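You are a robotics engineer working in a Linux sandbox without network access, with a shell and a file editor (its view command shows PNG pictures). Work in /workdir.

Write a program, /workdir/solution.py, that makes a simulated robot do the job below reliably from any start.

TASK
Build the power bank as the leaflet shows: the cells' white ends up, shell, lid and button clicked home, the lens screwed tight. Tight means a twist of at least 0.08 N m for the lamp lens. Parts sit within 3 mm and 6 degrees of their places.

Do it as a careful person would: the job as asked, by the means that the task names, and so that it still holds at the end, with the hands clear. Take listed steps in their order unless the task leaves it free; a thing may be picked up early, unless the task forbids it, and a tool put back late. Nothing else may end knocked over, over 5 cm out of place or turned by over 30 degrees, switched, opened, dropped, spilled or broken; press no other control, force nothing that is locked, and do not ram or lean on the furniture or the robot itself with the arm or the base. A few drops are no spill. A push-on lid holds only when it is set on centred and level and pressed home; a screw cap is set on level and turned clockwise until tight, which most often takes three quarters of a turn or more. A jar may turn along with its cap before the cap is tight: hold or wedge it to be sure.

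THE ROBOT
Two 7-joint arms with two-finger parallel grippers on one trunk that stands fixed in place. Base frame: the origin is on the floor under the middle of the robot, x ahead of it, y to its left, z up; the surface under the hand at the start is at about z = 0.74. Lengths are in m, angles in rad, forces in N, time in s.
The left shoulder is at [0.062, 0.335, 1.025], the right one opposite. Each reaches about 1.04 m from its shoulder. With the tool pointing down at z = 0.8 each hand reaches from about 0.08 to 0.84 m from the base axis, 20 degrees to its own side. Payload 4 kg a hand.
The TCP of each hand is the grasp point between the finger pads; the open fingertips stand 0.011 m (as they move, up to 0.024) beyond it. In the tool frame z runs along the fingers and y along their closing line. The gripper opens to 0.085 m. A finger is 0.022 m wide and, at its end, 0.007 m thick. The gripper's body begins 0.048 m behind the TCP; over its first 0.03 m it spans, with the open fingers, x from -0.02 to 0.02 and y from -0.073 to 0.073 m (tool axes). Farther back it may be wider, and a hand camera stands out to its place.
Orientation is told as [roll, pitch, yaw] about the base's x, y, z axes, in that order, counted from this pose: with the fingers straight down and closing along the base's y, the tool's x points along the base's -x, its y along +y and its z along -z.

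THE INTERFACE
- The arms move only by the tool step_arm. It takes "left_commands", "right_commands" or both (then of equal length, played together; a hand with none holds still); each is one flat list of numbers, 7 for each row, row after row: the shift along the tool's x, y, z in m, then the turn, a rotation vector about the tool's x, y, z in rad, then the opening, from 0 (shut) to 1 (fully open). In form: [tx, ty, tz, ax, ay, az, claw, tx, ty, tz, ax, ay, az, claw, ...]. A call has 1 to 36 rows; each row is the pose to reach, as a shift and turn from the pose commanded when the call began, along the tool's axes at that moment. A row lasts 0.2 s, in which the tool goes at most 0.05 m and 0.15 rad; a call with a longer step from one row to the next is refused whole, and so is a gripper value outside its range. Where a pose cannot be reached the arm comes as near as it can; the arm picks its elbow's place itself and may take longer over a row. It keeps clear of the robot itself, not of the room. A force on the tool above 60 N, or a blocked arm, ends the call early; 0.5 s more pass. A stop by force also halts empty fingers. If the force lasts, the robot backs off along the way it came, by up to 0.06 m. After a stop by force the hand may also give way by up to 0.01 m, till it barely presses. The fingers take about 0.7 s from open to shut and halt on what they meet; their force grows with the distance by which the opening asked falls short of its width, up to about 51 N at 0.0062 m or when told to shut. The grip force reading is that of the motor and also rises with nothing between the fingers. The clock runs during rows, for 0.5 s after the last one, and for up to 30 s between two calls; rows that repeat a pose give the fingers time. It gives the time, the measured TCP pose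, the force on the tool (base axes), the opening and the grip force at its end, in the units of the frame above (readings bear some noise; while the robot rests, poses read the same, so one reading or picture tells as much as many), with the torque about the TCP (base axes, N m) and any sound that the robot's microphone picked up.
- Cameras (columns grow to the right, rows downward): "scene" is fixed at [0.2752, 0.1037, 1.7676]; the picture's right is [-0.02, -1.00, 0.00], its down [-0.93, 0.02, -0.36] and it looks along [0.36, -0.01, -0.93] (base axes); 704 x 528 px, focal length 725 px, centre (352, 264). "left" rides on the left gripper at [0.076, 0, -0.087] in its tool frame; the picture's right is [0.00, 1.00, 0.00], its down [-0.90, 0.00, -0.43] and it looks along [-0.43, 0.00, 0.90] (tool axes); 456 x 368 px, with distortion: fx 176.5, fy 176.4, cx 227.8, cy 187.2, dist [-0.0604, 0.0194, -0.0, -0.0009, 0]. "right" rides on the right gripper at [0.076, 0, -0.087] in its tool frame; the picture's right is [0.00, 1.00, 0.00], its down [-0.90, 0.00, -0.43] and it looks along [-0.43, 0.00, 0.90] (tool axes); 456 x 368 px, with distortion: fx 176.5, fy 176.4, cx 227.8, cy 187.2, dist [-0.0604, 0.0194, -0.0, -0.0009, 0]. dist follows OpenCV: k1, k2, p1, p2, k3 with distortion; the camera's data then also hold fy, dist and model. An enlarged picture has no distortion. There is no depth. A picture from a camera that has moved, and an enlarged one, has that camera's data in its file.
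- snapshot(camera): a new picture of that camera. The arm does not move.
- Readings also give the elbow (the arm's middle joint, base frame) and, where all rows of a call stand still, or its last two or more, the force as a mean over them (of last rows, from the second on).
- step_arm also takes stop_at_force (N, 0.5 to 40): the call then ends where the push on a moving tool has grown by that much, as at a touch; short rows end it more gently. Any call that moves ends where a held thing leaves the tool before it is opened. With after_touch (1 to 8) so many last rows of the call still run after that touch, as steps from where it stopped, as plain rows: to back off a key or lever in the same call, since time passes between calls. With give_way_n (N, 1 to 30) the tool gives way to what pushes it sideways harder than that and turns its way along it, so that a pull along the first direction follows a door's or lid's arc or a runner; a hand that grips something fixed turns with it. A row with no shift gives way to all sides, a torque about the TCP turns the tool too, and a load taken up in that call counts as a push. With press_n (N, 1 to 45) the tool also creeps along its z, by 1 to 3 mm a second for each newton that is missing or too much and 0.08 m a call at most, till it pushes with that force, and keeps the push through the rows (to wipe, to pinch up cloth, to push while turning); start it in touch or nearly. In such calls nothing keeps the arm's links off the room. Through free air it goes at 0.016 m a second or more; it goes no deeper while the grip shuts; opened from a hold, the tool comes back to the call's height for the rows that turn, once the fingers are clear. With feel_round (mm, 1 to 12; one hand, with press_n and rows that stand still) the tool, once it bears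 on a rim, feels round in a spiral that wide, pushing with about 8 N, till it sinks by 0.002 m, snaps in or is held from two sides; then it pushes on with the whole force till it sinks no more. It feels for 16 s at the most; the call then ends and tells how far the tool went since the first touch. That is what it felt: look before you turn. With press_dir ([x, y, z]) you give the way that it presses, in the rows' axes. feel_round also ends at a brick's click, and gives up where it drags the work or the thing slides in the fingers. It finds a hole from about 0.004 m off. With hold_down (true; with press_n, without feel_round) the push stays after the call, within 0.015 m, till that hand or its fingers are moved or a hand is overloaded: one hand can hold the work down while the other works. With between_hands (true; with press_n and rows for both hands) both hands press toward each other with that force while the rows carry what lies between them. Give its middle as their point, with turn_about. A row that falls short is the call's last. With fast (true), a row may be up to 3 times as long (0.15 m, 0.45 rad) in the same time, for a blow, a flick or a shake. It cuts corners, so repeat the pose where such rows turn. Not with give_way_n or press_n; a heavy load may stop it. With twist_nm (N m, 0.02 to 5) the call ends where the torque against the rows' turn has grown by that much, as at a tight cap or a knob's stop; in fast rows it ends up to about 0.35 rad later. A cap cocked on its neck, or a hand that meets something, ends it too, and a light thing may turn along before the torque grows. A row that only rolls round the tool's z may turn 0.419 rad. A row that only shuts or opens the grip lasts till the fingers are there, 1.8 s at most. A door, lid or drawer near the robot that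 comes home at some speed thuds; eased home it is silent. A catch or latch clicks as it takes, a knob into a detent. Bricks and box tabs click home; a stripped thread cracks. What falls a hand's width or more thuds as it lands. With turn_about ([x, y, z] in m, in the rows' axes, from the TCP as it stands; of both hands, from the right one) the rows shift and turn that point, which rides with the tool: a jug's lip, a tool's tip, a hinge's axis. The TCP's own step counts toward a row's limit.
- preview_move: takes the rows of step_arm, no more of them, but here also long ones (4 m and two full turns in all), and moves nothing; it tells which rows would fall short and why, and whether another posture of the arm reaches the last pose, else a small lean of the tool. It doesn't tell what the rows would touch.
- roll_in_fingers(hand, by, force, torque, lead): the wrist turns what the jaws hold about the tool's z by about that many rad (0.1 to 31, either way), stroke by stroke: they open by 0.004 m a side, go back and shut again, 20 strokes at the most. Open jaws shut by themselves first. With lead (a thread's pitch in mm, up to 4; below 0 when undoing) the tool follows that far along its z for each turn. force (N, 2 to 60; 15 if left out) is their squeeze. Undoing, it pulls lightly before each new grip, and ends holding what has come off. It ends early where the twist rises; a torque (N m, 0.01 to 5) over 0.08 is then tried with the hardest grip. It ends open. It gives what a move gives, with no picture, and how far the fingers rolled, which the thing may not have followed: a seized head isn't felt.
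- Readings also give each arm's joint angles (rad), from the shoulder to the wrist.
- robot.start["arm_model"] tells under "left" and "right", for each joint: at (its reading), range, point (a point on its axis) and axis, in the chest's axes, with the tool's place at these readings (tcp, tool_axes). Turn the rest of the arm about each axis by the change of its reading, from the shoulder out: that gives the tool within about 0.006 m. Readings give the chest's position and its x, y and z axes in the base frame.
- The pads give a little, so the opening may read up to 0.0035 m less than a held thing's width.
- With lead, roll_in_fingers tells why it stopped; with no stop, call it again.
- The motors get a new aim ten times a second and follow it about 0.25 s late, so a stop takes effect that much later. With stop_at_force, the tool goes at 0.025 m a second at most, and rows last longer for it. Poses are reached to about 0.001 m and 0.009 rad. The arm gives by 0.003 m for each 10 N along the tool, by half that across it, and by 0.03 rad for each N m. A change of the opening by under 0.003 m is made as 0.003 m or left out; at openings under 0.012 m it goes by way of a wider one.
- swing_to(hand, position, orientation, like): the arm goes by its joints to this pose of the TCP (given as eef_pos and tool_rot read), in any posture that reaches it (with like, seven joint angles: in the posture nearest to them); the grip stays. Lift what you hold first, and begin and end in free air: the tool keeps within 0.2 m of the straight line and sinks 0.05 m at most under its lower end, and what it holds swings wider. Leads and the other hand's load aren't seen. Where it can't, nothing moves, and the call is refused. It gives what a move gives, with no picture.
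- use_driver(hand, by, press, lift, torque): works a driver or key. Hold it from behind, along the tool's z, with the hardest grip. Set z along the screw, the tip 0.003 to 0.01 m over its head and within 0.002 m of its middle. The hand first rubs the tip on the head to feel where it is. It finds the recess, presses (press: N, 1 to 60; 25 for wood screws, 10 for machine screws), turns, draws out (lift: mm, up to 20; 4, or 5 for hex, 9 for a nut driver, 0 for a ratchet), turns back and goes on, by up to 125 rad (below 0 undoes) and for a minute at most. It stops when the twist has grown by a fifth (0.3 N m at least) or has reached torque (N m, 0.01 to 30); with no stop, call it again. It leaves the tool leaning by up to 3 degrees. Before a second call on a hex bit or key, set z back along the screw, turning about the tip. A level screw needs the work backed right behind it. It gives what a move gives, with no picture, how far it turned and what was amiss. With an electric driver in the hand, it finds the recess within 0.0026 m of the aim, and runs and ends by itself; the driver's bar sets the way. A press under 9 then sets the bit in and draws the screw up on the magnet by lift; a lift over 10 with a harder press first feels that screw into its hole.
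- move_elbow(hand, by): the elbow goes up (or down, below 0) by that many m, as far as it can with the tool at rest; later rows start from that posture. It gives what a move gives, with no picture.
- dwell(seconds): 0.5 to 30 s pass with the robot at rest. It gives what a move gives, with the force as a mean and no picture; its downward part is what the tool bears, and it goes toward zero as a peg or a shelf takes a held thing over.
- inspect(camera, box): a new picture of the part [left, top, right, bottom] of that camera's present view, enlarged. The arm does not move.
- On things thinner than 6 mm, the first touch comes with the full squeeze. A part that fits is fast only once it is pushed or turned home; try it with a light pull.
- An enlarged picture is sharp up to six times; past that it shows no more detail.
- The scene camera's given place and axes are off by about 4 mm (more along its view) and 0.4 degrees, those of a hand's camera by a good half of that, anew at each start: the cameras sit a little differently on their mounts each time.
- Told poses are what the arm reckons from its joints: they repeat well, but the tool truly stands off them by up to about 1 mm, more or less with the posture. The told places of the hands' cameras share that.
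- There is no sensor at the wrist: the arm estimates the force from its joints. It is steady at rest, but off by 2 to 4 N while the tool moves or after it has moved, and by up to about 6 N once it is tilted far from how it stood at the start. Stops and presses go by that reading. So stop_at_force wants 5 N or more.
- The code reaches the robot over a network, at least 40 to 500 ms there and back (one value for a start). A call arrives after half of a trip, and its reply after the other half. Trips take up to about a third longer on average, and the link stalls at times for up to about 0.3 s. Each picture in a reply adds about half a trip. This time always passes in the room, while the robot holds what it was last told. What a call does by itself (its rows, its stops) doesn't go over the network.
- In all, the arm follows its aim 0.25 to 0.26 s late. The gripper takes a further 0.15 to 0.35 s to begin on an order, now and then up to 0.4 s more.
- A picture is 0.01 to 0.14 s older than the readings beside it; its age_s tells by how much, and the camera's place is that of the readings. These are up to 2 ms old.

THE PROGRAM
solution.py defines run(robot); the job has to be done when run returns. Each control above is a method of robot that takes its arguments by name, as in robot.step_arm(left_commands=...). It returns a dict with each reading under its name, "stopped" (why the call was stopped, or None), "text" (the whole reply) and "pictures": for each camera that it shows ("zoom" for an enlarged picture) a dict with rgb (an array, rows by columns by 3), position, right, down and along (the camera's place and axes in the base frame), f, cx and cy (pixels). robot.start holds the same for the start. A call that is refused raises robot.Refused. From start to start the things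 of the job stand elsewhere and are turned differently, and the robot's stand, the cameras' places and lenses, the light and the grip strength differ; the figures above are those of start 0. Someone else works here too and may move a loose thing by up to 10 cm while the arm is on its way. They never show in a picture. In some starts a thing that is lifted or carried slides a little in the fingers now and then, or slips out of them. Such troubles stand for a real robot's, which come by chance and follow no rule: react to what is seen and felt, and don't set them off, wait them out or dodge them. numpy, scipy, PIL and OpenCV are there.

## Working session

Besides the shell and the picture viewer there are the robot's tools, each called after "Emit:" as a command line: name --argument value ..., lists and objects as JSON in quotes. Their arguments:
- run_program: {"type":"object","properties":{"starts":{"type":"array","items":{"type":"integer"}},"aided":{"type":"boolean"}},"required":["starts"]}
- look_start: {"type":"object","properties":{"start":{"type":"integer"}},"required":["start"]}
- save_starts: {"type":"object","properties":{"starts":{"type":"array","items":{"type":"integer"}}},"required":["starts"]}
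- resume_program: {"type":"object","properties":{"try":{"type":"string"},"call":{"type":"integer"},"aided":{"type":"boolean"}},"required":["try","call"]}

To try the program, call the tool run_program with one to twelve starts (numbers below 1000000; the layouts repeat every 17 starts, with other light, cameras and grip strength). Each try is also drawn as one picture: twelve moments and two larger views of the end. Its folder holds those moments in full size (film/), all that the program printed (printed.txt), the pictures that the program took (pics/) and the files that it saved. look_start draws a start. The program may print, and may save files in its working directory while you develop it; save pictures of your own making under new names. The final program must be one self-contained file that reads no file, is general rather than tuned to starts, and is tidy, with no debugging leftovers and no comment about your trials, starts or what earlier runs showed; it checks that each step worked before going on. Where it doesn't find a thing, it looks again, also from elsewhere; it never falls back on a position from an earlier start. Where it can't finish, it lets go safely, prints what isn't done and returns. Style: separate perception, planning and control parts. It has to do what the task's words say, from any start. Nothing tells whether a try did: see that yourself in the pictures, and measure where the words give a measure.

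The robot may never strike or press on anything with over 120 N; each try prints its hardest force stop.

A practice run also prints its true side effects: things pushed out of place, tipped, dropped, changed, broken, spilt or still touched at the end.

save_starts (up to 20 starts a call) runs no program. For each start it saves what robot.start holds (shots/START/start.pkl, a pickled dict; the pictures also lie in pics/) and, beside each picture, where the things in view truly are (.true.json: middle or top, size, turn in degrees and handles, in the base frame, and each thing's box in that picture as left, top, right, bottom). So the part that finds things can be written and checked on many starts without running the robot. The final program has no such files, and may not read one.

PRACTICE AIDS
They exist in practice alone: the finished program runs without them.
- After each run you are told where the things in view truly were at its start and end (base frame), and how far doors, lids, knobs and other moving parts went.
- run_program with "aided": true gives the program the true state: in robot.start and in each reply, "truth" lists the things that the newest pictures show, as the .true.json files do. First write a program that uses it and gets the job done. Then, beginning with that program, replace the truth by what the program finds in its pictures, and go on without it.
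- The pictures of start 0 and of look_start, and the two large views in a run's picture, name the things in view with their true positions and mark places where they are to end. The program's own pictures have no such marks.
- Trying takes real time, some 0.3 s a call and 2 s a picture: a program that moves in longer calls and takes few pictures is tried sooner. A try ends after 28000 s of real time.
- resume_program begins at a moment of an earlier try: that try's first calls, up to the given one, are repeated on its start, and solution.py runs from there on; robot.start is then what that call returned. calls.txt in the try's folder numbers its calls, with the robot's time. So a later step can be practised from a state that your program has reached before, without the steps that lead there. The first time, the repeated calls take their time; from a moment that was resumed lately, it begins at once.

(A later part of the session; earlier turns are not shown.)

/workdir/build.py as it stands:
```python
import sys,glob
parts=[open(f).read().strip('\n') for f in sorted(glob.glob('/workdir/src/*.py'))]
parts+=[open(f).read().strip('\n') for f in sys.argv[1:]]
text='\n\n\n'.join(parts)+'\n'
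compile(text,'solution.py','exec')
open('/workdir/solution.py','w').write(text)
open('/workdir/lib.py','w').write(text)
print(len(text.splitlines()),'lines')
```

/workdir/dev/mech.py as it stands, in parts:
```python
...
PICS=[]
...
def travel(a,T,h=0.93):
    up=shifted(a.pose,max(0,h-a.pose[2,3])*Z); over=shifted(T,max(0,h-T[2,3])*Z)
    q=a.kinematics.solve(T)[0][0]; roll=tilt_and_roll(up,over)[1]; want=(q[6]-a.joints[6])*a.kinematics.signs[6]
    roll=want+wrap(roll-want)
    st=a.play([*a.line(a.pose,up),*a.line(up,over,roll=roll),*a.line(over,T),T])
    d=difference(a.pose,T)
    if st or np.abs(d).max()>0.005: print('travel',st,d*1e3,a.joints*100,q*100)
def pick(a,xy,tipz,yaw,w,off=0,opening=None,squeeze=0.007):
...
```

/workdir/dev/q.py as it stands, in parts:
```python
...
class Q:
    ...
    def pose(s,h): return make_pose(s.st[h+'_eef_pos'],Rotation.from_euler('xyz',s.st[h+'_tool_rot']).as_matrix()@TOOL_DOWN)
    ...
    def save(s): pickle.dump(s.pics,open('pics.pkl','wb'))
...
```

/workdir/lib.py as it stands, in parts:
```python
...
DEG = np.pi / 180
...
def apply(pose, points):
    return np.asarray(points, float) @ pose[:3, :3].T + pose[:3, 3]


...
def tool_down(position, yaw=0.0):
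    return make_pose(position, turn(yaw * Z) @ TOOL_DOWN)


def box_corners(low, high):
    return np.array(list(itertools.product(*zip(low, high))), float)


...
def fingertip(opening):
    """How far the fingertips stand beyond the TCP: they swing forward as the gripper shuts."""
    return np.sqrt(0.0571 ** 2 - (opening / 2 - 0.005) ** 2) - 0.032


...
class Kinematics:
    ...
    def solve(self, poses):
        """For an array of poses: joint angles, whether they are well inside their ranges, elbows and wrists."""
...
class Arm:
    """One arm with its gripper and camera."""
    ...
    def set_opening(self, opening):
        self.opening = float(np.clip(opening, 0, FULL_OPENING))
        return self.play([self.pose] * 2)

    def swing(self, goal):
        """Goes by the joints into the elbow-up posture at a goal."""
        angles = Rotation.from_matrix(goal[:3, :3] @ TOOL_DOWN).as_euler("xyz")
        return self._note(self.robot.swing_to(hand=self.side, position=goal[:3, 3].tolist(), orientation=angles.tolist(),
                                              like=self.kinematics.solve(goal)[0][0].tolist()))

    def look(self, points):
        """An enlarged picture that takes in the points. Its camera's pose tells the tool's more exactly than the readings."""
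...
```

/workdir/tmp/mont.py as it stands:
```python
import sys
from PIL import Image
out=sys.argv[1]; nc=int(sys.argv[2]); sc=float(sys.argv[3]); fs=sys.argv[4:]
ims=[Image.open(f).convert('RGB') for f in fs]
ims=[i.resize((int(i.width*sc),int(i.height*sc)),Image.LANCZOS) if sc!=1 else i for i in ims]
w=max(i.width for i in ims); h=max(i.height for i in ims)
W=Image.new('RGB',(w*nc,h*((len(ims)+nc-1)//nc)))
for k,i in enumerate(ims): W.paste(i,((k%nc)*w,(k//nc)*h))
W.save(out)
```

View /workdir/tmp/a.png

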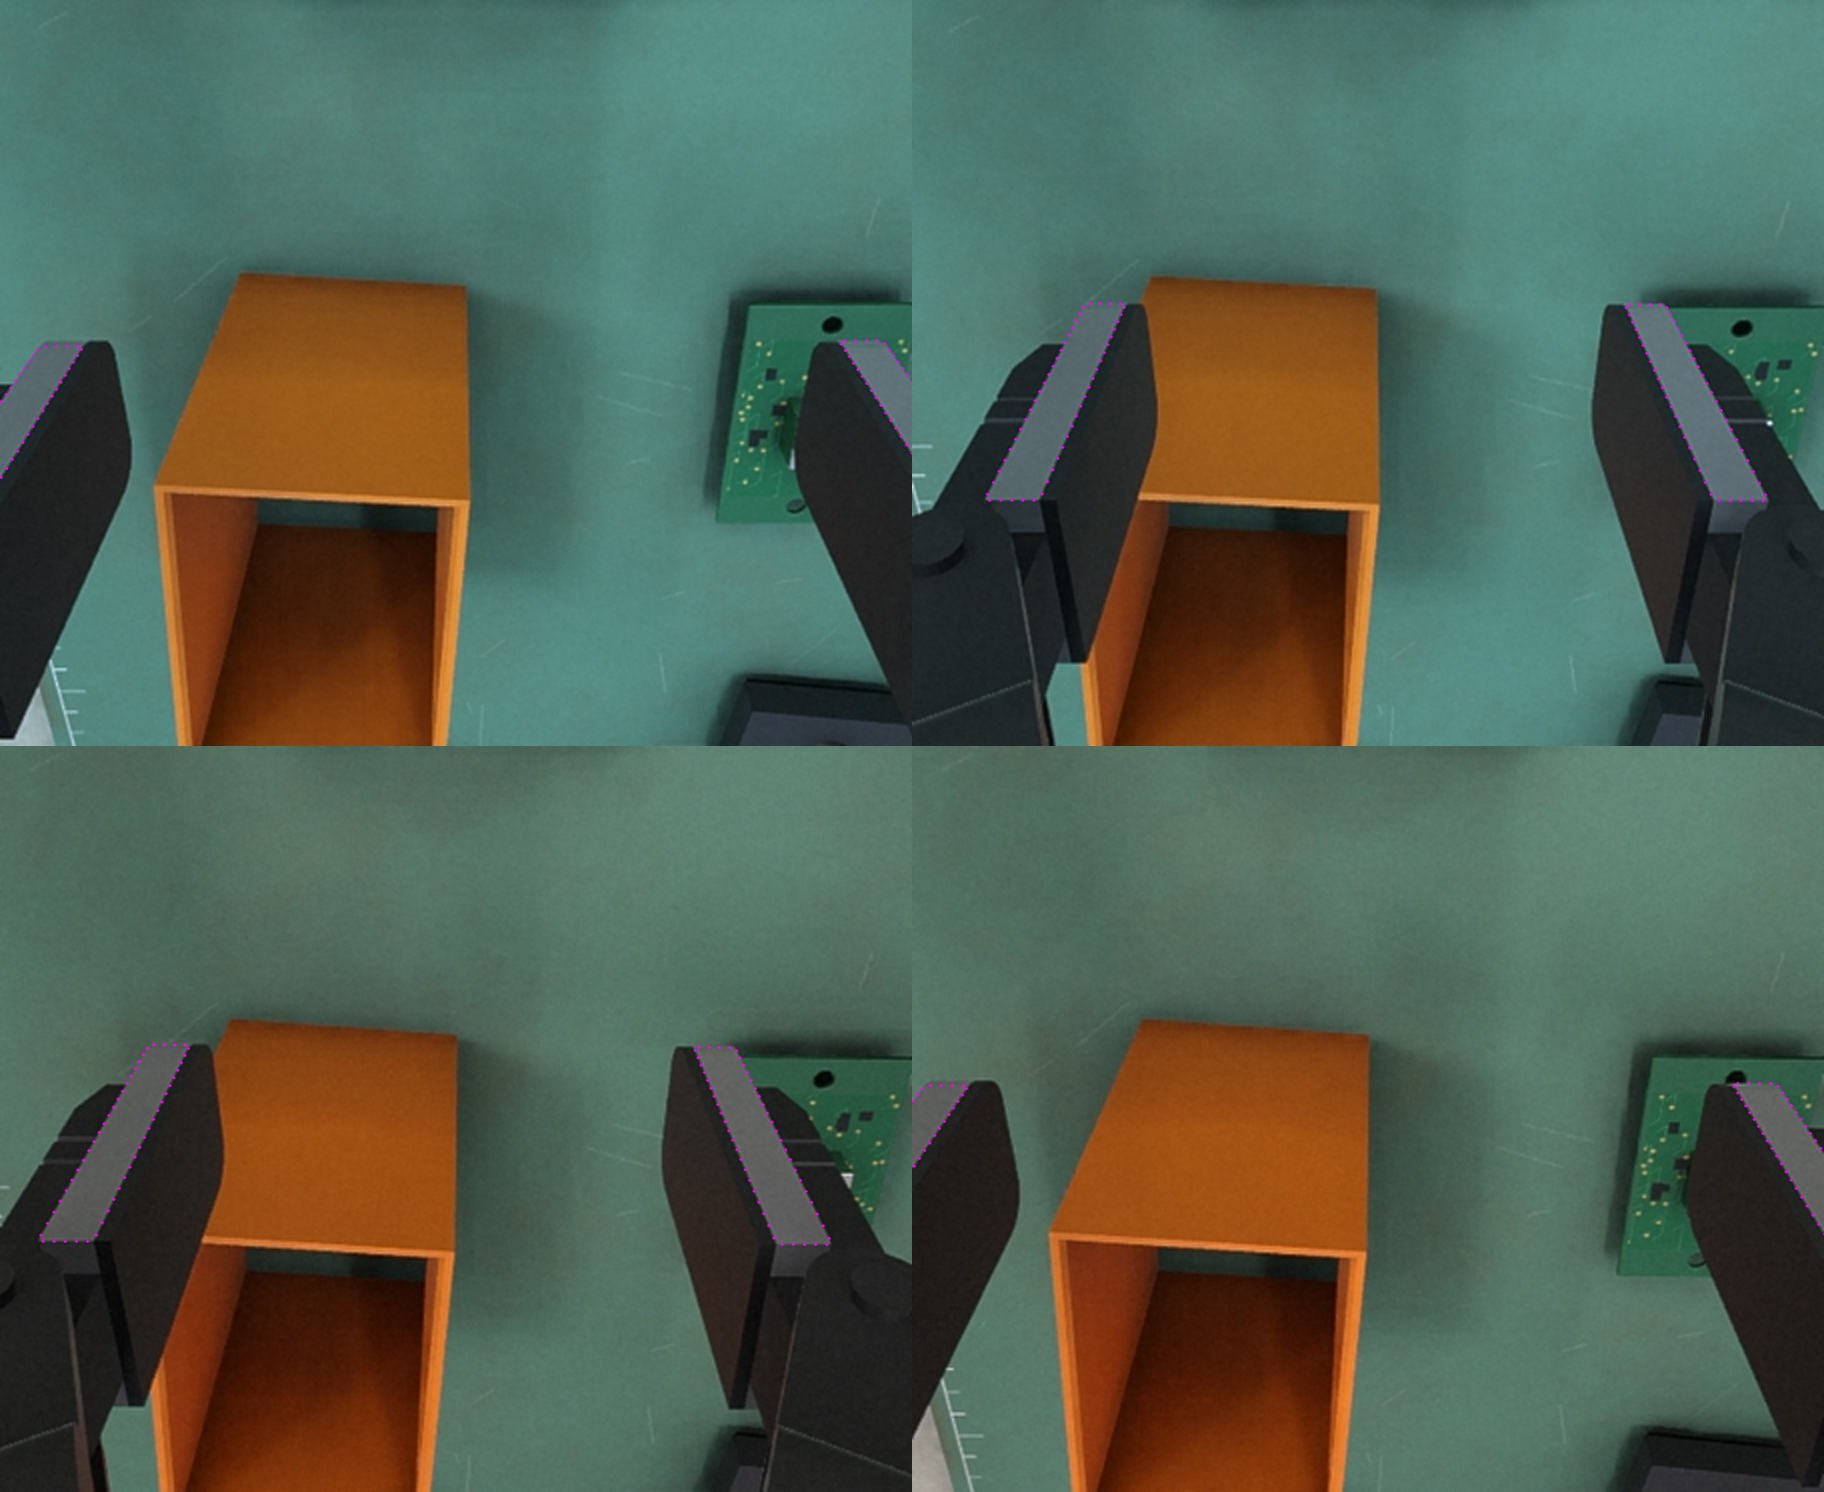

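```bash
cd /workdir && cat > dev/s1.py <<'E'
class Rec(Wrap):
    def inspect(s,**k):
        r=s.r.inspect(**k); s.last=r
        for t in r.get('truth',[]): s.things[(t['name'],tuple(np.round(t['centre'],2)))]=t
        return r
def keep(a,pts,label,**k):
    a.look(pts); p=a.robot.last['pictures']['zoom']
    PICS.append(dict(pic=p,pose=a.pose,w=a.width,hand=a.side,label=label,**k))
def run(robot):
    robot=Rec(robot); robot.things={(t['name'],tuple(np.round(t['centre'],2))):t for t in robot.start['truth']}
    L,R=Arm(robot,'left'),Arm(robot,'right')
    R.swing(tool_down([0.5,-0.25,1.05],-90*DEG)); L.swing(tool_down([0.5,0.33,1.05],90*DEG))
    for a in(L,R):
        keep(a,apply(a.pose@a.mount,box_corners([-3,-3,1],[3,3,1])),'full')
        for w in(.059,.025):
            a.set_opening(w); keep(a,apply(a.pose,box_corners([.011,-w/2-.016,fingertip(w)-.045],[.011,w/2+.016,fingertip(w)+.006])),'fingers')
        a.set_opening(.085)
    mat=np.array([t for t in robot.things.values() if 'mat' in t['name']][0]['centre'])
    H=mat+[-.015,0,.012]
    for a,s,ys in((R,-1,(-.1,-.3)),(L,1,(.3,.1))):
        for dy in ys:
            c=mat+[-.06,dy,0]; c[2]=1.137
            T=tool_down(c+[0,s*.076,-.087],s*90*DEG)
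            T[0,3]=min(T[0,3],.56)
            if not a.kinematics.solve(T)[1][0]: print('no ik',T[:3,3])
            if a is R and dy==-.1: travel(L,tool_down([0.40,0.43,1.05],90*DEG))
            travel(a,T)
            keep(a,box_corners(mat+[-.28,dy-.15,0],mat+[.2,dy+.15,0]),'overview')
            for t in list(robot.things.values()):
                if abs(t['centre'][1]-c[1])<.14 and not any(n in t['name'] for n in('mat','leaflet')):
                    h=max(t['size'])*.8
                    keep(a,np.array(t['centre'])+box_corners([-h,-h,0],[h,h,0]),t['name'],thing=t)
        if a is R: travel(R,tool_down([0.40,-0.33,1.05],-90*DEG))
    for yaw,hh in((90,.34),(90,.19),(180,.19),(-90,.19)):
        T=tool_down([0,0,0],yaw*DEG); T[:3,3]=H+hh*Z-T[:3,:3]@[.076,0,-.087]
        if not L.kinematics.solve(T)[1][0]: continue
        travel(L,T,.88); keep(L,H+box_corners([-.045,-.055,0],[.045,.055,0]),'cal')
    pickle.dump(dict(pics=PICS,things=list(robot.things.values()),start={k:v for k,v in robot.start.items() if k!='truth'}),open('survey.pkl','wb'))
E
python3 build.py dev/mech.py dev/s1.py
```

```text
412 lines
```

Emit:
run_program --starts '[17,19,20]' --aided true

```text
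start 17: the program ran to its end; ended at 51 s after 50 calls; force stops 0; side effects: none; picture: runs/011_start17/film.png
truly, at the start (base frame, m): lithium cell middle [0.587, 0.458, 0.778], turned -87.0 degrees; lithium cell middle [0.518, -0.009, 0.778], turned -137.0 degrees; lithium cell middle [0.522, 0.434, 0.778], turned 77.0 degrees; lithium cell middle [0.616, 0.251, 0.778], turned -112.0 degrees; lithium cell middle [0.742, 0.118, 0.778], turned -96.0 degrees; lithium cell middle [0.694, 0.437, 0.778], turned 158.0 degrees; contact cover middle [0.74, 0.315, 0.755], turned -104.0 degrees; charging board middle [0.735, -0.03, 0.759], turned -90.0 degrees; power bank shell middle [0.615, -0.035, 0.783], turned -94.0 degrees; power bank lid middle [0.758, -0.204, 0.756], turned 164.0 degrees; power button middle [0.523, -0.179, 0.753], turned -148.0 degrees; lamp lens middle [0.644, -0.192, 0.755], turned -164.0 degrees; cell holder middle [0.645, 0.13, 0.756], turned -90.0 degrees; green work mat middle [0.66, 0.13, 0.747], turned -90.0 degrees
truly, at the end (base frame, m): lithium cell middle [0.587, 0.458, 0.778], turned -87.0 degrees; lithium cell middle [0.518, -0.009, 0.778], turned -137.0 degrees; lithium cell middle [0.522, 0.434, 0.778], turned 77.0 degrees; lithium cell middle [0.616, 0.251, 0.778], turned -112.0 degrees; lithium cell middle [0.742, 0.118, 0.778], turned -96.0 degrees; lithium cell middle [0.694, 0.437, 0.778], turned 158.0 degrees; contact cover middle [0.74, 0.315, 0.755], turned -104.0 degrees; charging board middle [0.735, -0.03, 0.759], turned -90.0 degrees; power bank shell middle [0.615, -0.035, 0.783], turned -94.0 degrees; power bank lid middle [0.758, -0.204, 0.756], turned 164.0 degrees; power button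 middle [0.523, -0.179, 0.753], turned -148.0 degrees; lamp lens middle [0.644, -0.192, 0.755], turned -164.0 degrees; cell holder middle [0.645, 0.13, 0.756], turned -90.0 degrees; green work mat middle [0.66, 0.13, 0.747], turned -90.0 degrees; power bank leaflet middle [0.935, 0.082, 0.873], turned -89.0 degrees
travel None [ 0.1  0.6 -0.1  2.  -3.  -5.6] [ 60.9  74.9  42.2 141.7 -33.2 104.2 -11.3] [ 37.7  74.    0.  137.9  -0.  102.2 -37.7]
travel None [-0.4 -0.5 -1.1 -5.  -9.   1.8] [  71.4  104.9   77.1   90.2  -65.4  139.6 -169.6] [  44.3   98.2    0.    86.9   -0.   129.  -201.3]

start 19: the program ran to its end; ended at 62 s after 50 calls; force stops 0; side effects: none; picture: runs/011_start19/film.png
truly, at the start (base frame, m): lithium cell middle [0.428, 0.212, 0.749], turned -91.0 degrees; lithium cell middle [0.51, -0.149, 0.778], turned 161.0 degrees; lithium cell middle [0.484, 0.054, 0.778], turned 152.0 degrees; lithium cell middle [0.75, 0.042, 0.778], turned 120.0 degrees; lithium cell middle [0.621, 0.121, 0.778], turned -26.0 degrees; lithium cell middle [0.632, 0.228, 0.778], turned -99.0 degrees; contact cover middle [0.707, -0.049, 0.755], turned -39.0 degrees; charging board middle [0.685, -0.23, 0.759], turned -90.0 degrees; power bank shell middle [0.611, -0.283, 0.774], turned 96.0 degrees; power bank lid middle [0.629, -0.403, 0.756], turned -37.0 degrees; power button middle [0.48, -0.301, 0.753], turned 157.0 degrees; lamp lens middle [0.531, -0.078, 0.755], turned 40.0 degrees; cell holder middle [0.595, -0.07, 0.756], turned -90.0 degrees; green work mat middle [0.61, -0.07, 0.747], turned -90.0 degrees; mini computer middle [0.492, 0.547, 0.774], turned -90.0 degrees
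truly, at the end (base frame, m): lithium cell middle [0.428, 0.212, 0.749], turned -91.0 degrees; lithium cell middle [0.51, -0.149, 0.778], turned 161.0 degrees; lithium cell middle [0.484, 0.054, 0.778], turned 152.0 degrees; lithium cell middle [0.75, 0.042, 0.778], turned 120.0 degrees; lithium cell middle [0.621, 0.121, 0.778], turned -26.0 degrees; lithium cell middle [0.632, 0.228, 0.778], turned -99.0 degrees; contact cover middle [0.707, -0.049, 0.755], turned -39.0 degrees; charging board middle [0.685, -0.23, 0.759], turned -90.0 degrees; power bank shell middle [0.611, -0.283, 0.774], turned 96.0 degrees; power bank lid middle [0.629, -0.403, 0.756], turned -37.0 degrees; power button middle [0.48, -0.301, 0.753], turned 157.0 degrees; lamp lens middle [0.531, -0.078, 0.755], turned 40.0 degrees; cell holder middle [0.595, -0.07, 0.756], turned -90.0 degrees; green work mat middle [0.61, -0.07, 0.747], turned -90.0 degrees; power bank leaflet middle [0.877, -0.14, 0.873], turned -90.0 degrees
travel None [-0.1  0.5 -0.5  5.   4.  -5.2] [-21.8  46.6   3.  123.6  -1.2 143.5 181. ] [-22.2  47.2  -0.  122.6   0.  144.3 179.3]
travel None [-0.   0.4  1.   0.  -1.  -5.2] [ -6.1   9.1  -5.9 175.1   0.3 130.2 156.7] [  1.5   9.1  -0.  175.1   0.  130.  155.5]
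travel None [ 0.6  0.7  0.1 -2.  -9.   0.2] [  3.1  44.3  -1.2 127.1  -0.3 142.6 152.9] [  6.   44.4   0.  127.1   0.  142.6 151.1]
travel None [ 0.3  0.6  0.  -5.   7.   0.2] [ 53.6  83.6  -3.1  69.1   3.1 161.4 101.6] [ 55.1  84.7   0.   66.7   0.  162.8 102. ]

start 20: the program ran to its end; ended at 80 s after 50 calls; force stops 0; side effects: none; picture: runs/011_start20/film.png
truly, at the start (base frame, m): lithium cell middle [0.463, 0.356, 0.778], turned -161.0 degrees; lithium cell middle [0.53, 0.448, 0.778], turned -130.0 degrees; lithium cell middle [0.532, 0.191, 0.778], turned -20.0 degrees; lithium cell middle [0.706, 0.095, 0.778], turned -45.0 degrees; lithium cell middle [0.667, 0.251, 0.778], turned 96.0 degrees; lithium cell middle [0.706, 0.383, 0.778], turned 11.0 degrees; contact cover middle [0.732, 0.274, 0.755], turned 83.0 degrees; charging board middle [0.685, -0.03, 0.759], turned -90.0 degrees; power bank shell middle [0.565, -0.08, 0.774], turned 135.0 degrees; power bank lid middle [0.719, -0.167, 0.756], turned -166.0 degrees; power button middle [0.45, -0.138, 0.749], turned -113.0 degrees; lamp lens middle [0.606, -0.211, 0.752], turned 45.0 degrees; cell holder middle [0.595, 0.13, 0.756], turned -90.0 degrees; green work mat middle [0.61, 0.13, 0.747], turned -90.0 degrees; power bank leaflet middle [0.884, 0.142, 0.873], turned -89.0 degrees; mini computer middle [0.492, 0.747, 0.774], turned -90.0 degrees
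truly, at the end (base frame, m): lithium cell middle [0.463, 0.356, 0.778], turned -161.0 degrees; lithium cell middle [0.53, 0.448, 0.778], turned -130.0 degrees; lithium cell middle [0.532, 0.191, 0.778], turned -20.0 degrees; lithium cell middle [0.706, 0.095, 0.778], turned -45.0 degrees; lithium cell middle [0.667, 0.251, 0.778], turned 96.0 degrees; lithium cell middle [0.706, 0.383, 0.778], turned 11.0 degrees; contact cover middle [0.732, 0.274, 0.755], turned 83.0 degrees; charging board middle [0.685, -0.03, 0.759], turned -90.0 degrees; power bank shell middle [0.565, -0.08, 0.774], turned 135.0 degrees; power bank lid middle [0.719, -0.167, 0.756], turned -166.0 degrees; power button middle [0.45, -0.138, 0.749], turned -113.0 degrees; lamp lens middle [0.606, -0.211, 0.752], turned 45.0 degrees; cell holder middle [0.595, 0.13, 0.756], turned -90.0 degrees; green work mat middle [0.61, 0.13, 0.747], turned -90.0 degrees; power bank leaflet middle [0.884, 0.142, 0.873], turned -89.0 degrees
travel None [ 0.4 -0.4  0.3  2.  -3.  -7.2] [ 49.4  64.4  -6.5  93.5   3.7 156.  101.9] [ 53.4  63.8  -0.   94.4  -0.  156.  103.6]
travel None [ 0.3 -0.1  0.3 -7.  -4.   3.2] [-28.3  51.   12.4 116.6  -6.6 146.6 196.5] [-33.7  50.7   0.  117.    0.  146.5 190.8]
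```

```bash
cd /workdir; ls runs
```

```text
002_start0
003_start0
004_start8
005_start8
006_start13
007_start13
008_start13
009_start13
010_start13
011_start17
011_start19
011_start20
```

```bash
cd /workdir; cat > tmp/sv.py <<'E'
import sys,pickle
from PIL import Image
out=sys.argv[1]; nc=int(sys.argv[2]); sc=float(sys.argv[3]); labels=sys.argv[4].split(',')
ims=[]
for r in sys.argv[5:]:
    D=pickle.load(open(r+'/survey.pkl','rb'))
    ims+=[Image.fromarray(p['pic']['rgb']) for p in D['pics'] if any(l in p['label'] for l in labels)]
ims=[i.resize((int(i.width*sc),int(i.height*sc)),Image.LANCZOS) for i in ims]
w=max(i.width for i in ims); h=max(i.height for i in ims)
W=Image.new('RGB',(w*nc,h*((len(ims)+nc-1)//nc)))
for k,i in enumerate(ims): W.paste(i,((k%nc)*w,(k//nc)*h))
W.save(out)
E
python3 tmp/sv.py tmp/a.png 6 0.7 full,overview runs/011_start17 runs/011_start19 runs/011_start20
```

```text
(no output)
```

View /workdir/tmp/a.png

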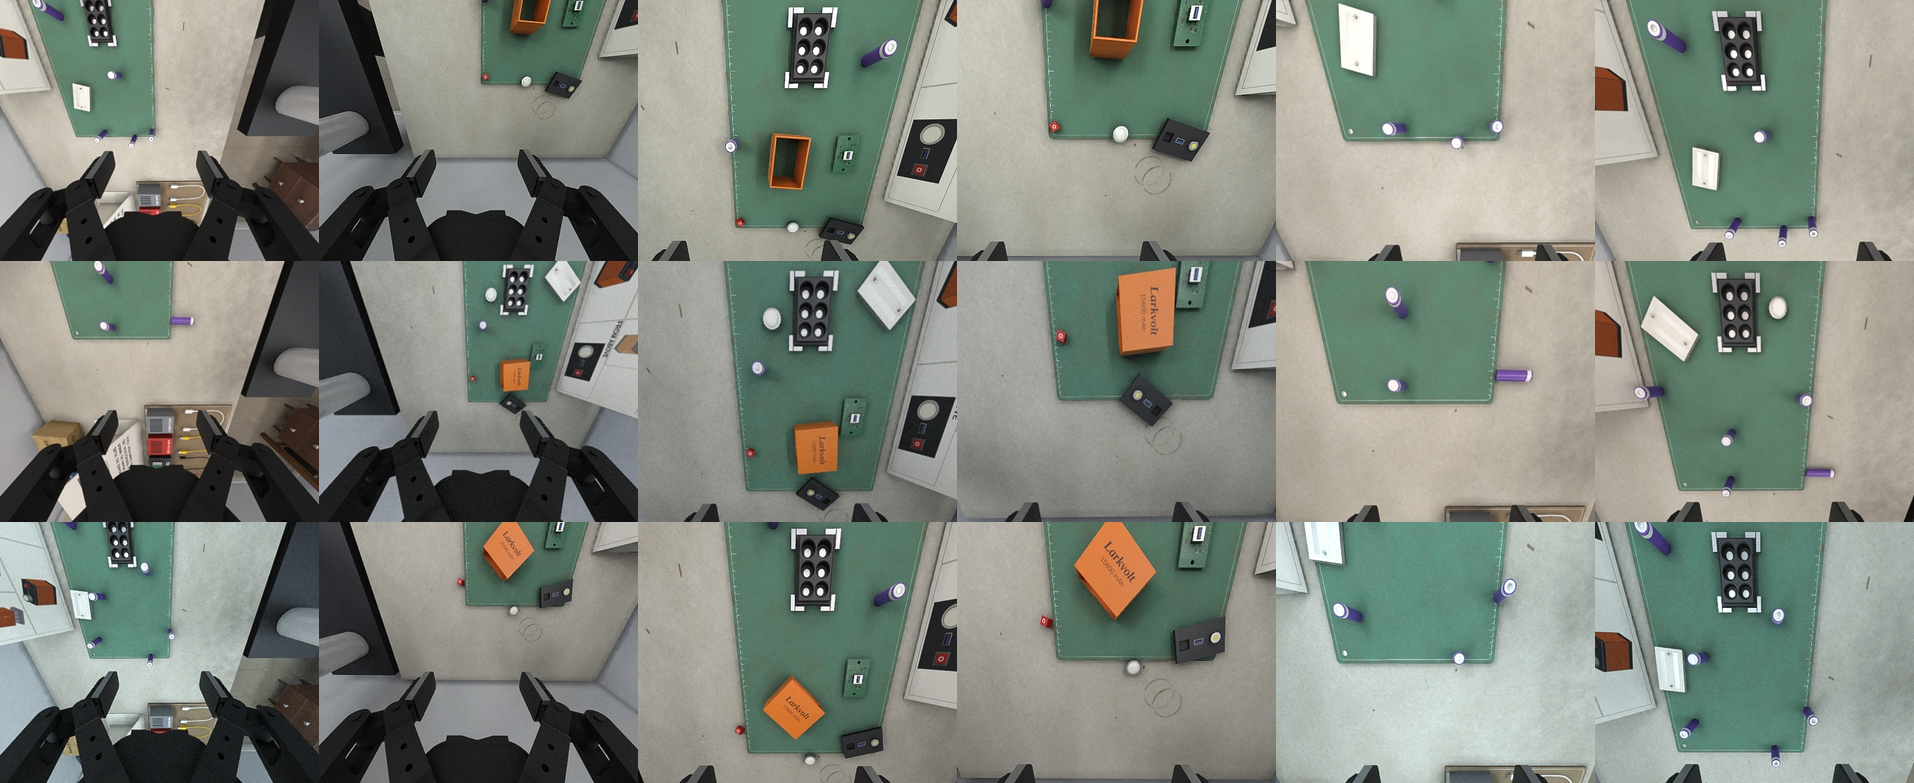

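```bash
cd /workdir; sed -i 's/np.abs(d).max()>0.005/np.abs(d).max()>0.02/' dev/mech.py; python3 build.py dev/mech.py dev/s1.py
```

```text
412 lines
```

Emit:
run_program --starts '[21,22,23,25,26,27,28,29,31,32]' --aided true

```text
start 21: the program ran to its end; ended at 64 s after 45 calls; force stops 0; side effects: none; picture: runs/012_start21/film.png
truly, at the start (base frame, m): lithium cell middle [0.546, -0.153, 0.778], turned 162.0 degrees; lithium cell middle [0.576, 0.231, 0.778], turned 134.0 degrees; lithium cell middle [0.576, 0.016, 0.778], turned -45.0 degrees; lithium cell middle [0.719, -0.105, 0.778], turned 100.0 degrees; lithium cell middle [0.684, 0.09, 0.778], turned 14.0 degrees; lithium cell middle [0.666, 0.266, 0.778], turned 144.0 degrees; contact cover middle [0.753, 0.06, 0.755], turned 167.0 degrees; charging board middle [0.735, -0.18, 0.759], turned -90.0 degrees; power bank shell middle [0.624, -0.134, 0.774], turned -82.0 degrees; power bank lid middle [0.731, -0.346, 0.756], turned -118.0 degrees; power button middle [0.542, -0.366, 0.747], turned -167.0 degrees; lamp lens middle [0.582, -0.317, 0.755], turned 116.0 degrees; cell holder middle [0.645, -0.02, 0.756], turned -90.0 degrees; green work mat middle [0.66, -0.02, 0.747], turned -90.0 degrees
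truly, at the end (base frame, m): lithium cell middle [0.546, -0.153, 0.778], turned 162.0 degrees; lithium cell middle [0.576, 0.231, 0.778], turned 134.0 degrees; lithium cell middle [0.576, 0.016, 0.778], turned -45.0 degrees; lithium cell middle [0.719, -0.105, 0.778], turned 100.0 degrees; lithium cell middle [0.684, 0.09, 0.778], turned 14.0 degrees; lithium cell middle [0.666, 0.266, 0.778], turned 144.0 degrees; contact cover middle [0.753, 0.06, 0.755], turned 167.0 degrees; charging board middle [0.735, -0.18, 0.759], turned -90.0 degrees; power bank shell middle [0.624, -0.134, 0.774], turned -82.0 degrees; power bank lid middle [0.731, -0.346, 0.756], turned -118.0 degrees; power button middle [0.542, -0.366, 0.747], turned -167.0 degrees; lamp lens middle [0.582, -0.317, 0.755], turned 116.0 degrees; cell holder middle [0.645, -0.02, 0.756], turned -90.0 degrees; green work mat middle [0.66, -0.02, 0.747], turned -90.0 degrees; power bank leaflet middle [0.925, -0.006, 0.873], turned -90.0 degrees

start 22: the program ran to its end; ended at 54 s after 51 calls; force stops 0; side effects: none; picture: runs/012_start22/film.png
truly, at the start (base frame, m): lithium cell middle [0.502, 0.219, 0.778], turned 95.0 degrees; lithium cell middle [0.428, 0.482, 0.749], turned 83.0 degrees; lithium cell middle [0.47, 0.344, 0.778], turned -174.0 degrees; lithium cell middle [0.752, -0.026, 0.778], turned -47.0 degrees; lithium cell middle [0.632, 0.039, 0.778], turned 99.0 degrees; lithium cell middle [0.716, 0.386, 0.778], turned 79.0 degrees; contact cover middle [0.718, 0.159, 0.755], turned 121.0 degrees; charging board middle [0.685, -0.03, 0.759], turned -90.0 degrees; power bank shell middle [0.565, -0.035, 0.783], turned -94.0 degrees; power bank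 lid middle [0.74, -0.173, 0.756], turned -172.0 degrees; power button middle [0.507, -0.106, 0.753], turned 71.0 degrees; lamp lens middle [0.496, 0.076, 0.755], turned 90.0 degrees; cell holder middle [0.595, 0.13, 0.756], turned -90.0 degrees; green work mat middle [0.61, 0.13, 0.747], turned -90.0 degrees; power bank leaflet middle [0.875, 0.13, 0.873], turned -90.0 degrees
truly, at the end (base frame, m): lithium cell middle [0.502, 0.219, 0.778], turned 95.0 degrees; lithium cell middle [0.428, 0.482, 0.749], turned 83.0 degrees; lithium cell middle [0.47, 0.344, 0.778], turned -174.0 degrees; lithium cell middle [0.752, -0.026, 0.778], turned -47.0 degrees; lithium cell middle [0.632, 0.039, 0.778], turned 99.0 degrees; lithium cell middle [0.716, 0.386, 0.778], turned 79.0 degrees; contact cover middle [0.718, 0.159, 0.755], turned 121.0 degrees; charging board middle [0.685, -0.03, 0.759], turned -90.0 degrees; power bank shell middle [0.565, -0.035, 0.783], turned -94.0 degrees; power bank lid middle [0.74, -0.173, 0.756], turned -172.0 degrees; power button middle [0.507, -0.106, 0.753], turned 71.0 degrees; lamp lens middle [0.496, 0.076, 0.755], turned 90.0 degrees; cell holder middle [0.595, 0.13, 0.756], turned -90.0 degrees; green work mat middle [0.61, 0.13, 0.747], turned -90.0 degrees; power bank leaflet middle [0.875, 0.13, 0.873], turned -90.0 degrees

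start 23: the program ran to its end; ended at 48 s after 49 calls; force stops 0; side effects: none; picture: runs/012_start23/film.png
truly, at the start (base frame, m): lithium cell middle [0.547, -0.056, 0.778], turned 27.0 degrees; lithium cell middle [0.562, 0.448, 0.749], turned 4.0 degrees; lithium cell middle [0.527, 0.248, 0.778], turned 72.0 degrees; lithium cell middle [0.712, 0.001, 0.778], turned 148.0 degrees; lithium cell middle [0.673, 0.237, 0.778], turned 149.0 degrees; lithium cell middle [0.626, 0.349, 0.778], turned -25.0 degrees; contact cover middle [0.753, 0.27, 0.755], turned 99.0 degrees; charging board middle [0.735, -0.08, 0.759], turned -90.0 degrees; power bank shell middle [0.635, -0.044, 0.774], turned -157.0 degrees; power bank lid middle [0.79, -0.257, 0.755], turned 160.0 degrees; power button middle [0.529, -0.205, 0.753], turned 35.0 degrees; lamp lens middle [0.679, -0.226, 0.755], turned 148.0 degrees; cell holder middle [0.645, 0.08, 0.756], turned -90.0 degrees; green work mat middle [0.66, 0.08, 0.747], turned -90.0 degrees
truly, at the end (base frame, m): lithium cell middle [0.547, -0.056, 0.778], turned 27.0 degrees; lithium cell middle [0.562, 0.448, 0.749], turned 4.0 degrees; lithium cell middle [0.527, 0.248, 0.778], turned 72.0 degrees; lithium cell middle [0.712, 0.001, 0.778], turned 148.0 degrees; lithium cell middle [0.673, 0.237, 0.778], turned 149.0 degrees; lithium cell middle [0.626, 0.349, 0.778], turned -25.0 degrees; contact cover middle [0.753, 0.27, 0.755], turned 99.0 degrees; charging board middle [0.735, -0.08, 0.759], turned -90.0 degrees; power bank shell middle [0.635, -0.044, 0.774], turned -157.0 degrees; power bank lid middle [0.79, -0.257, 0.755], turned 160.0 degrees; power button middle [0.529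, -0.205, 0.753], turned 35.0 degrees; lamp lens middle [0.679, -0.226, 0.755], turned 148.0 degrees; cell holder middle [0.645, 0.08, 0.756], turned -90.0 degrees; green work mat middle [0.66, 0.08, 0.747], turned -90.0 degrees; power bank leaflet middle [0.931, 0.119, 0.873], turned -89.0 degrees

start 25: the program ran to its end; ended at 50 s after 49 calls; force stops 0; side effects: none; picture: runs/012_start25/film.png
truly, at the start (base frame, m): lithium cell middle [0.589, 0.117, 0.778], turned -76.0 degrees; lithium cell middle [0.523, 0.359, 0.778], turned -168.0 degrees; lithium cell middle [0.555, 0.406, 0.778], turned 92.0 degrees; lithium cell middle [0.665, 0.199, 0.778], turned -54.0 degrees; lithium cell middle [0.741, 0.016, 0.778], turned 128.0 degrees; lithium cell middle [0.599, 0.334, 0.778], turned 47.0 degrees; contact cover middle [0.772, 0.179, 0.755], turned 117.0 degrees; charging board middle [0.735, -0.08, 0.759], turned -90.0 degrees; power bank shell middle [0.631, -0.023, 0.774], turned -28.0 degrees; power bank lid middle [0.722, -0.239, 0.756], turned -66.0 degrees; power button middle [0.454, -0.135, 0.747], turned 164.0 degrees; lamp lens middle [0.797, -0.221, 0.755], turned -41.0 degrees; cell holder middle [0.645, 0.08, 0.756], turned -90.0 degrees; green work mat middle [0.66, 0.08, 0.747], turned -90.0 degrees
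truly, at the end (base frame, m): lithium cell middle [0.589, 0.117, 0.778], turned -76.0 degrees; lithium cell middle [0.523, 0.359, 0.778], turned -168.0 degrees; lithium cell middle [0.555, 0.406, 0.778], turned 92.0 degrees; lithium cell middle [0.665, 0.199, 0.778], turned -54.0 degrees; lithium cell middle [0.599, 0.334, 0.778], turned 47.0 degrees; contact cover middle [0.772, 0.179, 0.755], turned 117.0 degrees; charging board middle [0.735, -0.08, 0.759], turned -90.0 degrees; power bank shell middle [0.631, -0.023, 0.774], turned -28.0 degrees; power bank lid middle [0.722, -0.239, 0.756], turned -66.0 degrees; power button middle [0.454, -0.135, 0.747], turned 164.0 degrees; lamp lens middle [0.797, -0.221, 0.755], turned -41.0 degrees; cell holder middle [0.645, 0.08, 0.756], turned -90.0 degrees; green work mat middle [0.66, 0.08, 0.747], turned -90.0 degrees; power bank leaflet middle [0.932, 0.087, 0.873], turned -90.0 degrees

start 26: the program ran to its end; ended at 70 s after 50 calls; force stops 0; side effects: none; picture: runs/012_start26/film.png
truly, at the start (base frame, m): lithium cell middle [0.483, 0.202, 0.778], turned -15.0 degrees; lithium cell middle [0.524, 0.38, 0.778], turned 31.0 degrees; lithium cell middle [0.526, 0.131, 0.778], turned -171.0 degrees; lithium cell middle [0.627, 0.23, 0.778], turned 70.0 degrees; lithium cell middle [0.582, 0.218, 0.778], turned -170.0 degrees; lithium cell middle [0.706, 0.345, 0.778], turned 105.0 degrees; contact cover middle [0.677, 0.114, 0.755], turned 86.0 degrees; charging board middle [0.685, -0.08, 0.759], turned -90.0 degrees; power bank shell middle [0.598, -0.061, 0.774], turned 36.0 degrees; power bank lid middle [0.655, -0.229, 0.756], turned 46.0 degrees; power button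 middle [0.38, -0.132, 0.747], turned 79.0 degrees; lamp lens middle [0.499, -0.099, 0.755], turned 135.0 degrees; cell holder middle [0.595, 0.08, 0.756], turned -90.0 degrees; green work mat middle [0.61, 0.08, 0.747], turned -90.0 degrees
truly, at the end (base frame, m): lithium cell middle [0.483, 0.202, 0.778], turned -15.0 degrees; lithium cell middle [0.524, 0.38, 0.778], turned 31.0 degrees; lithium cell middle [0.526, 0.131, 0.778], turned -171.0 degrees; lithium cell middle [0.627, 0.23, 0.778], turned 70.0 degrees; lithium cell middle [0.582, 0.218, 0.778], turned -170.0 degrees; lithium cell middle [0.706, 0.345, 0.778], turned 105.0 degrees; contact cover middle [0.677, 0.114, 0.755], turned 86.0 degrees; charging board middle [0.685, -0.08, 0.759], turned -90.0 degrees; power bank shell middle [0.598, -0.061, 0.774], turned 36.0 degrees; power bank lid middle [0.655, -0.229, 0.756], turned 46.0 degrees; power button middle [0.38, -0.132, 0.747], turned 79.0 degrees; lamp lens middle [0.499, -0.099, 0.755], turned 135.0 degrees; cell holder middle [0.595, 0.08, 0.756], turned -90.0 degrees; green work mat middle [0.61, 0.08, 0.747], turned -90.0 degrees; power bank leaflet middle [0.878, 0.088, 0.873], turned -91.0 degrees

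start 27: the program ran to its end; ended at 52 s after 50 calls; force stops 0; side effects: none; picture: runs/012_start27/film.png
truly, at the start (base frame, m): lithium cell middle [0.523, 0.015, 0.778], turned -88.0 degrees; lithium cell middle [0.5, 0.085, 0.778], turned -101.0 degrees; lithium cell middle [0.451, 0.196, 0.772], turned 30.0 degrees; lithium cell middle [0.704, -0.054, 0.778], turned 8.0 degrees; lithium cell middle [0.636, 0.098, 0.778], turned 3.0 degrees; lithium cell middle [0.562, 0.392, 0.749], turned -180.0 degrees; contact cover middle [0.694, 0.126, 0.755], turned 93.0 degrees; charging board middle [0.685, -0.13, 0.759], turned -90.0 degrees; power bank shell middle [0.598, -0.139, 0.774], turned -15.0 degrees; power bank lid middle [0.525, -0.057, 0.756], turned 179.0 degrees; power button middle [0.515, -0.267, 0.753], turned -95.0 degrees; lamp lens middle [0.5, -0.145, 0.755], turned -67.0 degrees; cell holder middle [0.595, 0.03, 0.756], turned -90.0 degrees; green work mat middle [0.61, 0.03, 0.747], turned -90.0 degrees
truly, at the end (base frame, m): lithium cell middle [0.523, 0.015, 0.778], turned -88.0 degrees; lithium cell middle [0.5, 0.085, 0.778], turned -101.0 degrees; lithium cell middle [0.451, 0.196, 0.772], turned 30.0 degrees; lithium cell middle [0.704, -0.054, 0.778], turned 8.0 degrees; lithium cell middle [0.636, 0.098, 0.778], turned 3.0 degrees; lithium cell middle [0.562, 0.392, 0.749], turned -180.0 degrees; contact cover middle [0.694, 0.126, 0.755], turned 93.0 degrees; charging board middle [0.685, -0.13, 0.759], turned -90.0 degrees; power bank shell middle [0.598, -0.139, 0.774], turned -15.0 degrees; power bank lid middle [0.525, -0.057, 0.756], turned 179.0 degrees; power button middle [0.515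, -0.267, 0.753], turned -95.0 degrees; lamp lens middle [0.5, -0.145, 0.755], turned -67.0 degrees; cell holder middle [0.595, 0.03, 0.756], turned -90.0 degrees; green work mat middle [0.61, 0.03, 0.747], turned -90.0 degrees; power bank leaflet middle [0.879, 0.048, 0.873], turned -92.0 degrees

start 28: the program ran to its end; ended at 56 s after 50 calls; force stops 0; side effects: none; picture: runs/012_start28/film.png
truly, at the start (base frame, m): lithium cell middle [0.472, -0.074, 0.749], turned -90.0 degrees; lithium cell middle [0.581, 0.109, 0.778], turned -83.0 degrees; lithium cell middle [0.553, 0.354, 0.778], turned 31.0 degrees; lithium cell middle [0.633, 0.147, 0.778], turned -73.0 degrees; lithium cell middle [0.748, 0.154, 0.778], turned -2.0 degrees; lithium cell middle [0.617, 0.302, 0.778], turned 170.0 degrees; contact cover middle [0.743, 0.29, 0.755], turned -68.0 degrees; charging board middle [0.735, -0.08, 0.759], turned -90.0 degrees; power bank shell middle [0.731, 0.034, 0.774], turned 85.0 degrees; power bank lid middle [0.788, -0.252, 0.755], turned 165.0 degrees; power button middle [0.494, -0.25, 0.747], turned 100.0 degrees; lamp lens middle [0.799, -0.18, 0.755], turned 145.0 degrees; cell holder middle [0.645, 0.08, 0.756], turned -90.0 degrees; green work mat middle [0.66, 0.08, 0.747], turned -90.0 degrees
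truly, at the end (base frame, m): lithium cell middle [0.472, -0.074, 0.749], turned -90.0 degrees; lithium cell middle [0.581, 0.109, 0.778], turned -83.0 degrees; lithium cell middle [0.553, 0.354, 0.778], turned 31.0 degrees; lithium cell middle [0.633, 0.147, 0.778], turned -73.0 degrees; lithium cell middle [0.748, 0.154, 0.778], turned -2.0 degrees; lithium cell middle [0.617, 0.302, 0.778], turned 170.0 degrees; contact cover middle [0.743, 0.29, 0.755], turned -68.0 degrees; charging board middle [0.735, -0.08, 0.759], turned -90.0 degrees; power bank shell middle [0.731, 0.034, 0.774], turned 85.0 degrees; power bank lid middle [0.788, -0.252, 0.755], turned 165.0 degrees; power button middle [0.494, -0.25, 0.747], turned 100.0 degrees; lamp lens middle [0.799, -0.18, 0.755], turned 145.0 degrees; cell holder middle [0.645, 0.08, 0.756], turned -90.0 degrees; green work mat middle [0.66, 0.08, 0.747], turned -90.0 degrees; power bank leaflet middle [0.923, 0.081, 0.873], turned -90.0 degrees

start 29: the program ran to its end; ended at 61 s after 51 calls; force stops 0; side effects: none; picture: runs/012_start29/film.png
truly, at the start (base frame, m): lithium cell middle [0.541, -0.002, 0.778], turned -18.0 degrees; lithium cell middle [0.541, 0.282, 0.778], turned -13.0 degrees; lithium cell middle [0.554, 0.063, 0.778], turned 146.0 degrees; lithium cell middle [0.747, 0.134, 0.778], turned -54.0 degrees; lithium cell middle [0.8, -0.013, 0.778], turned -123.0 degrees; lithium cell middle [0.624, 0.351, 0.778], turned 83.0 degrees; contact cover middle [0.706, 0.265, 0.755], turned -65.0 degrees; charging board middle [0.735, -0.08, 0.759], turned -90.0 degrees; power bank shell middle [0.616, -0.044, 0.774], turned 36.0 degrees; power bank lid middle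 [0.764, -0.251, 0.756], turned -84.0 degrees; power button middle [0.483, -0.128, 0.747], turned 59.0 degrees; lamp lens middle [0.498, -0.07, 0.752], turned -42.0 degrees; cell holder middle [0.645, 0.08, 0.756], turned -90.0 degrees; green work mat middle [0.66, 0.08, 0.747], turned -90.0 degrees
truly, at the end (base frame, m): lithium cell middle [0.541, -0.002, 0.778], turned -18.0 degrees; lithium cell middle [0.541, 0.282, 0.778], turned -13.0 degrees; lithium cell middle [0.554, 0.063, 0.778], turned 146.0 degrees; lithium cell middle [0.747, 0.134, 0.778], turned -54.0 degrees; lithium cell middle [0.624, 0.351, 0.778], turned 83.0 degrees; contact cover middle [0.706, 0.265, 0.755], turned -65.0 degrees; charging board middle [0.735, -0.08, 0.759], turned -90.0 degrees; power bank shell middle [0.616, -0.044, 0.774], turned 36.0 degrees; power bank lid middle [0.764, -0.251, 0.756], turned -84.0 degrees; power button middle [0.483, -0.128, 0.747], turned 59.0 degrees; lamp lens middle [0.498, -0.07, 0.752], turned -42.0 degrees; cell holder middle [0.645, 0.08, 0.756], turned -90.0 degrees; green work mat middle [0.66, 0.08, 0.747], turned -90.0 degrees; power bank leaflet middle [0.934, 0.063, 0.873], turned -89.0 degrees

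start 31: the program ran to its end; ended at 73 s after 48 calls; force stops 0; side effects: none; picture: runs/012_start31/film.png
truly, at the start (base frame, m): lithium cell middle [0.552, -0.006, 0.778], turned -75.0 degrees; lithium cell middle [0.527, 0.423, 0.778], turned 75.0 degrees; lithium cell middle [0.592, 0.279, 0.778], turned 23.0 degrees; lithium cell middle [0.769, 0.194, 0.778], turned -159.0 degrees; lithium cell middle [0.71, 0.212, 0.778], turned 3.0 degrees; lithium cell middle [0.683, 0.447, 0.778], turned 127.0 degrees; contact cover middle [0.702, 0.301, 0.755], turned 154.0 degrees; charging board middle [0.735, -0.03, 0.759], turned -90.0 degrees; power bank shell middle [0.645, 0.009, 0.774], turned 40.0 degrees; power bank lid middle [0.653, -0.203, 0.756], turned -170.0 degrees; power button middle [0.511, -0.176, 0.753], turned 51.0 degrees; lamp lens middle [0.781, -0.152, 0.755], turned 78.0 degrees; cell holder middle [0.645, 0.13, 0.756], turned -90.0 degrees; green work mat middle [0.66, 0.13, 0.747], turned -90.0 degrees
truly, at the end (base frame, m): lithium cell middle [0.552, -0.006, 0.778], turned -75.0 degrees; lithium cell middle [0.527, 0.423, 0.778], turned 75.0 degrees; lithium cell middle [0.592, 0.279, 0.778], turned 23.0 degrees; lithium cell middle [0.769, 0.194, 0.778], turned -159.0 degrees; lithium cell middle [0.71, 0.212, 0.778], turned 3.0 degrees; lithium cell middle [0.683, 0.447, 0.778], turned 127.0 degrees; contact cover middle [0.702, 0.301, 0.755], turned 154.0 degrees; charging board middle [0.735, -0.03, 0.759], turned -90.0 degrees; power bank shell middle [0.645, 0.009, 0.774], turned 40.0 degrees; power bank lid middle [0.653, -0.203, 0.756], turned -170.0 degrees; power button middle [0.511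, -0.176, 0.753], turned 51.0 degrees; lamp lens middle [0.781, -0.152, 0.755], turned 78.0 degrees; cell holder middle [0.645, 0.13, 0.756], turned -90.0 degrees; green work mat middle [0.66, 0.13, 0.747], turned -90.0 degrees; power bank leaflet middle [0.928, 0.094, 0.873], turned -89.0 degrees

start 32: the program ran to its end; ended at 57 s after 49 calls; force stops 0; side effects: none; picture: runs/012_start32/film.png
truly, at the start (base frame, m): lithium cell middle [0.537, 0.335, 0.778], turned 72.0 degrees; lithium cell middle [0.49, 0.164, 0.778], turned -136.0 degrees; lithium cell middle [0.491, 0.093, 0.778], turned 50.0 degrees; lithium cell middle [0.686, -0.029, 0.778], turned -48.0 degrees; lithium cell middle [0.638, 0.101, 0.778], turned -133.0 degrees; lithium cell middle [0.738, 0.278, 0.778], turned 12.0 degrees; contact cover middle [0.677, 0.245, 0.755], turned 76.0 degrees; charging board middle [0.685, -0.13, 0.759], turned -90.0 degrees; power bank shell middle [0.576, -0.147, 0.774], turned -140.0 degrees; power bank lid middle [0.697, -0.309, 0.755], turned 154.0 degrees; power button middle [0.469, -0.193, 0.753], turned -161.0 degrees; lamp lens middle [0.584, -0.266, 0.755], turned -24.0 degrees; cell holder middle [0.595, 0.03, 0.756], turned -90.0 degrees; green work mat middle [0.61, 0.03, 0.747], turned -90.0 degrees; power bank leaflet middle [0.89, -0.02, 0.873], turned -90.0 degrees
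truly, at the end (base frame, m): lithium cell middle [0.537, 0.335, 0.778], turned 72.0 degrees; lithium cell middle [0.49, 0.164, 0.778], turned -136.0 degrees; lithium cell middle [0.491, 0.093, 0.778], turned 50.0 degrees; lithium cell middle [0.686, -0.029, 0.778], turned -48.0 degrees; lithium cell middle [0.638, 0.101, 0.778], turned -133.0 degrees; lithium cell middle [0.738, 0.278, 0.778], turned 12.0 degrees; contact cover middle [0.677, 0.245, 0.755], turned 76.0 degrees; charging board middle [0.685, -0.13, 0.759], turned -90.0 degrees; power bank shell middle [0.576, -0.147, 0.774], turned -140.0 degrees; power bank lid middle [0.697, -0.309, 0.755], turned 154.0 degrees; power button middle [0.469, -0.193, 0.753], turned -161.0 degrees; lamp lens middle [0.584, -0.266, 0.755], turned -24.0 degrees; cell holder middle [0.595, 0.03, 0.756], turned -90.0 degrees; green work mat middle [0.61, 0.03, 0.747], turned -90.0 degrees; power bank leaflet middle [0.89, -0.02, 0.873], turned -90.0 degrees
```

```bash
cd /workdir; python3 tmp/sv.py tmp/a.png 10 0.42 button,lens runs/011_start20 runs/012_start21 runs/012_start28 runs/012_start29 runs/012_start25 runs/012_start26 runs/012_start31 runs/012_start32;  python3 tmp/sv.py tmp/b.png 10 0.42 cell runs/012_start28 runs/012_start22; python3 tmp/mont.py tmp/a.png 1 1 tmp/a.png tmp/b.png; python3 -c "
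from PIL import Image
i=Image.open('/workdir/tmp/a.png'); print(i.size)"
```

```text
(1910, 936)
```

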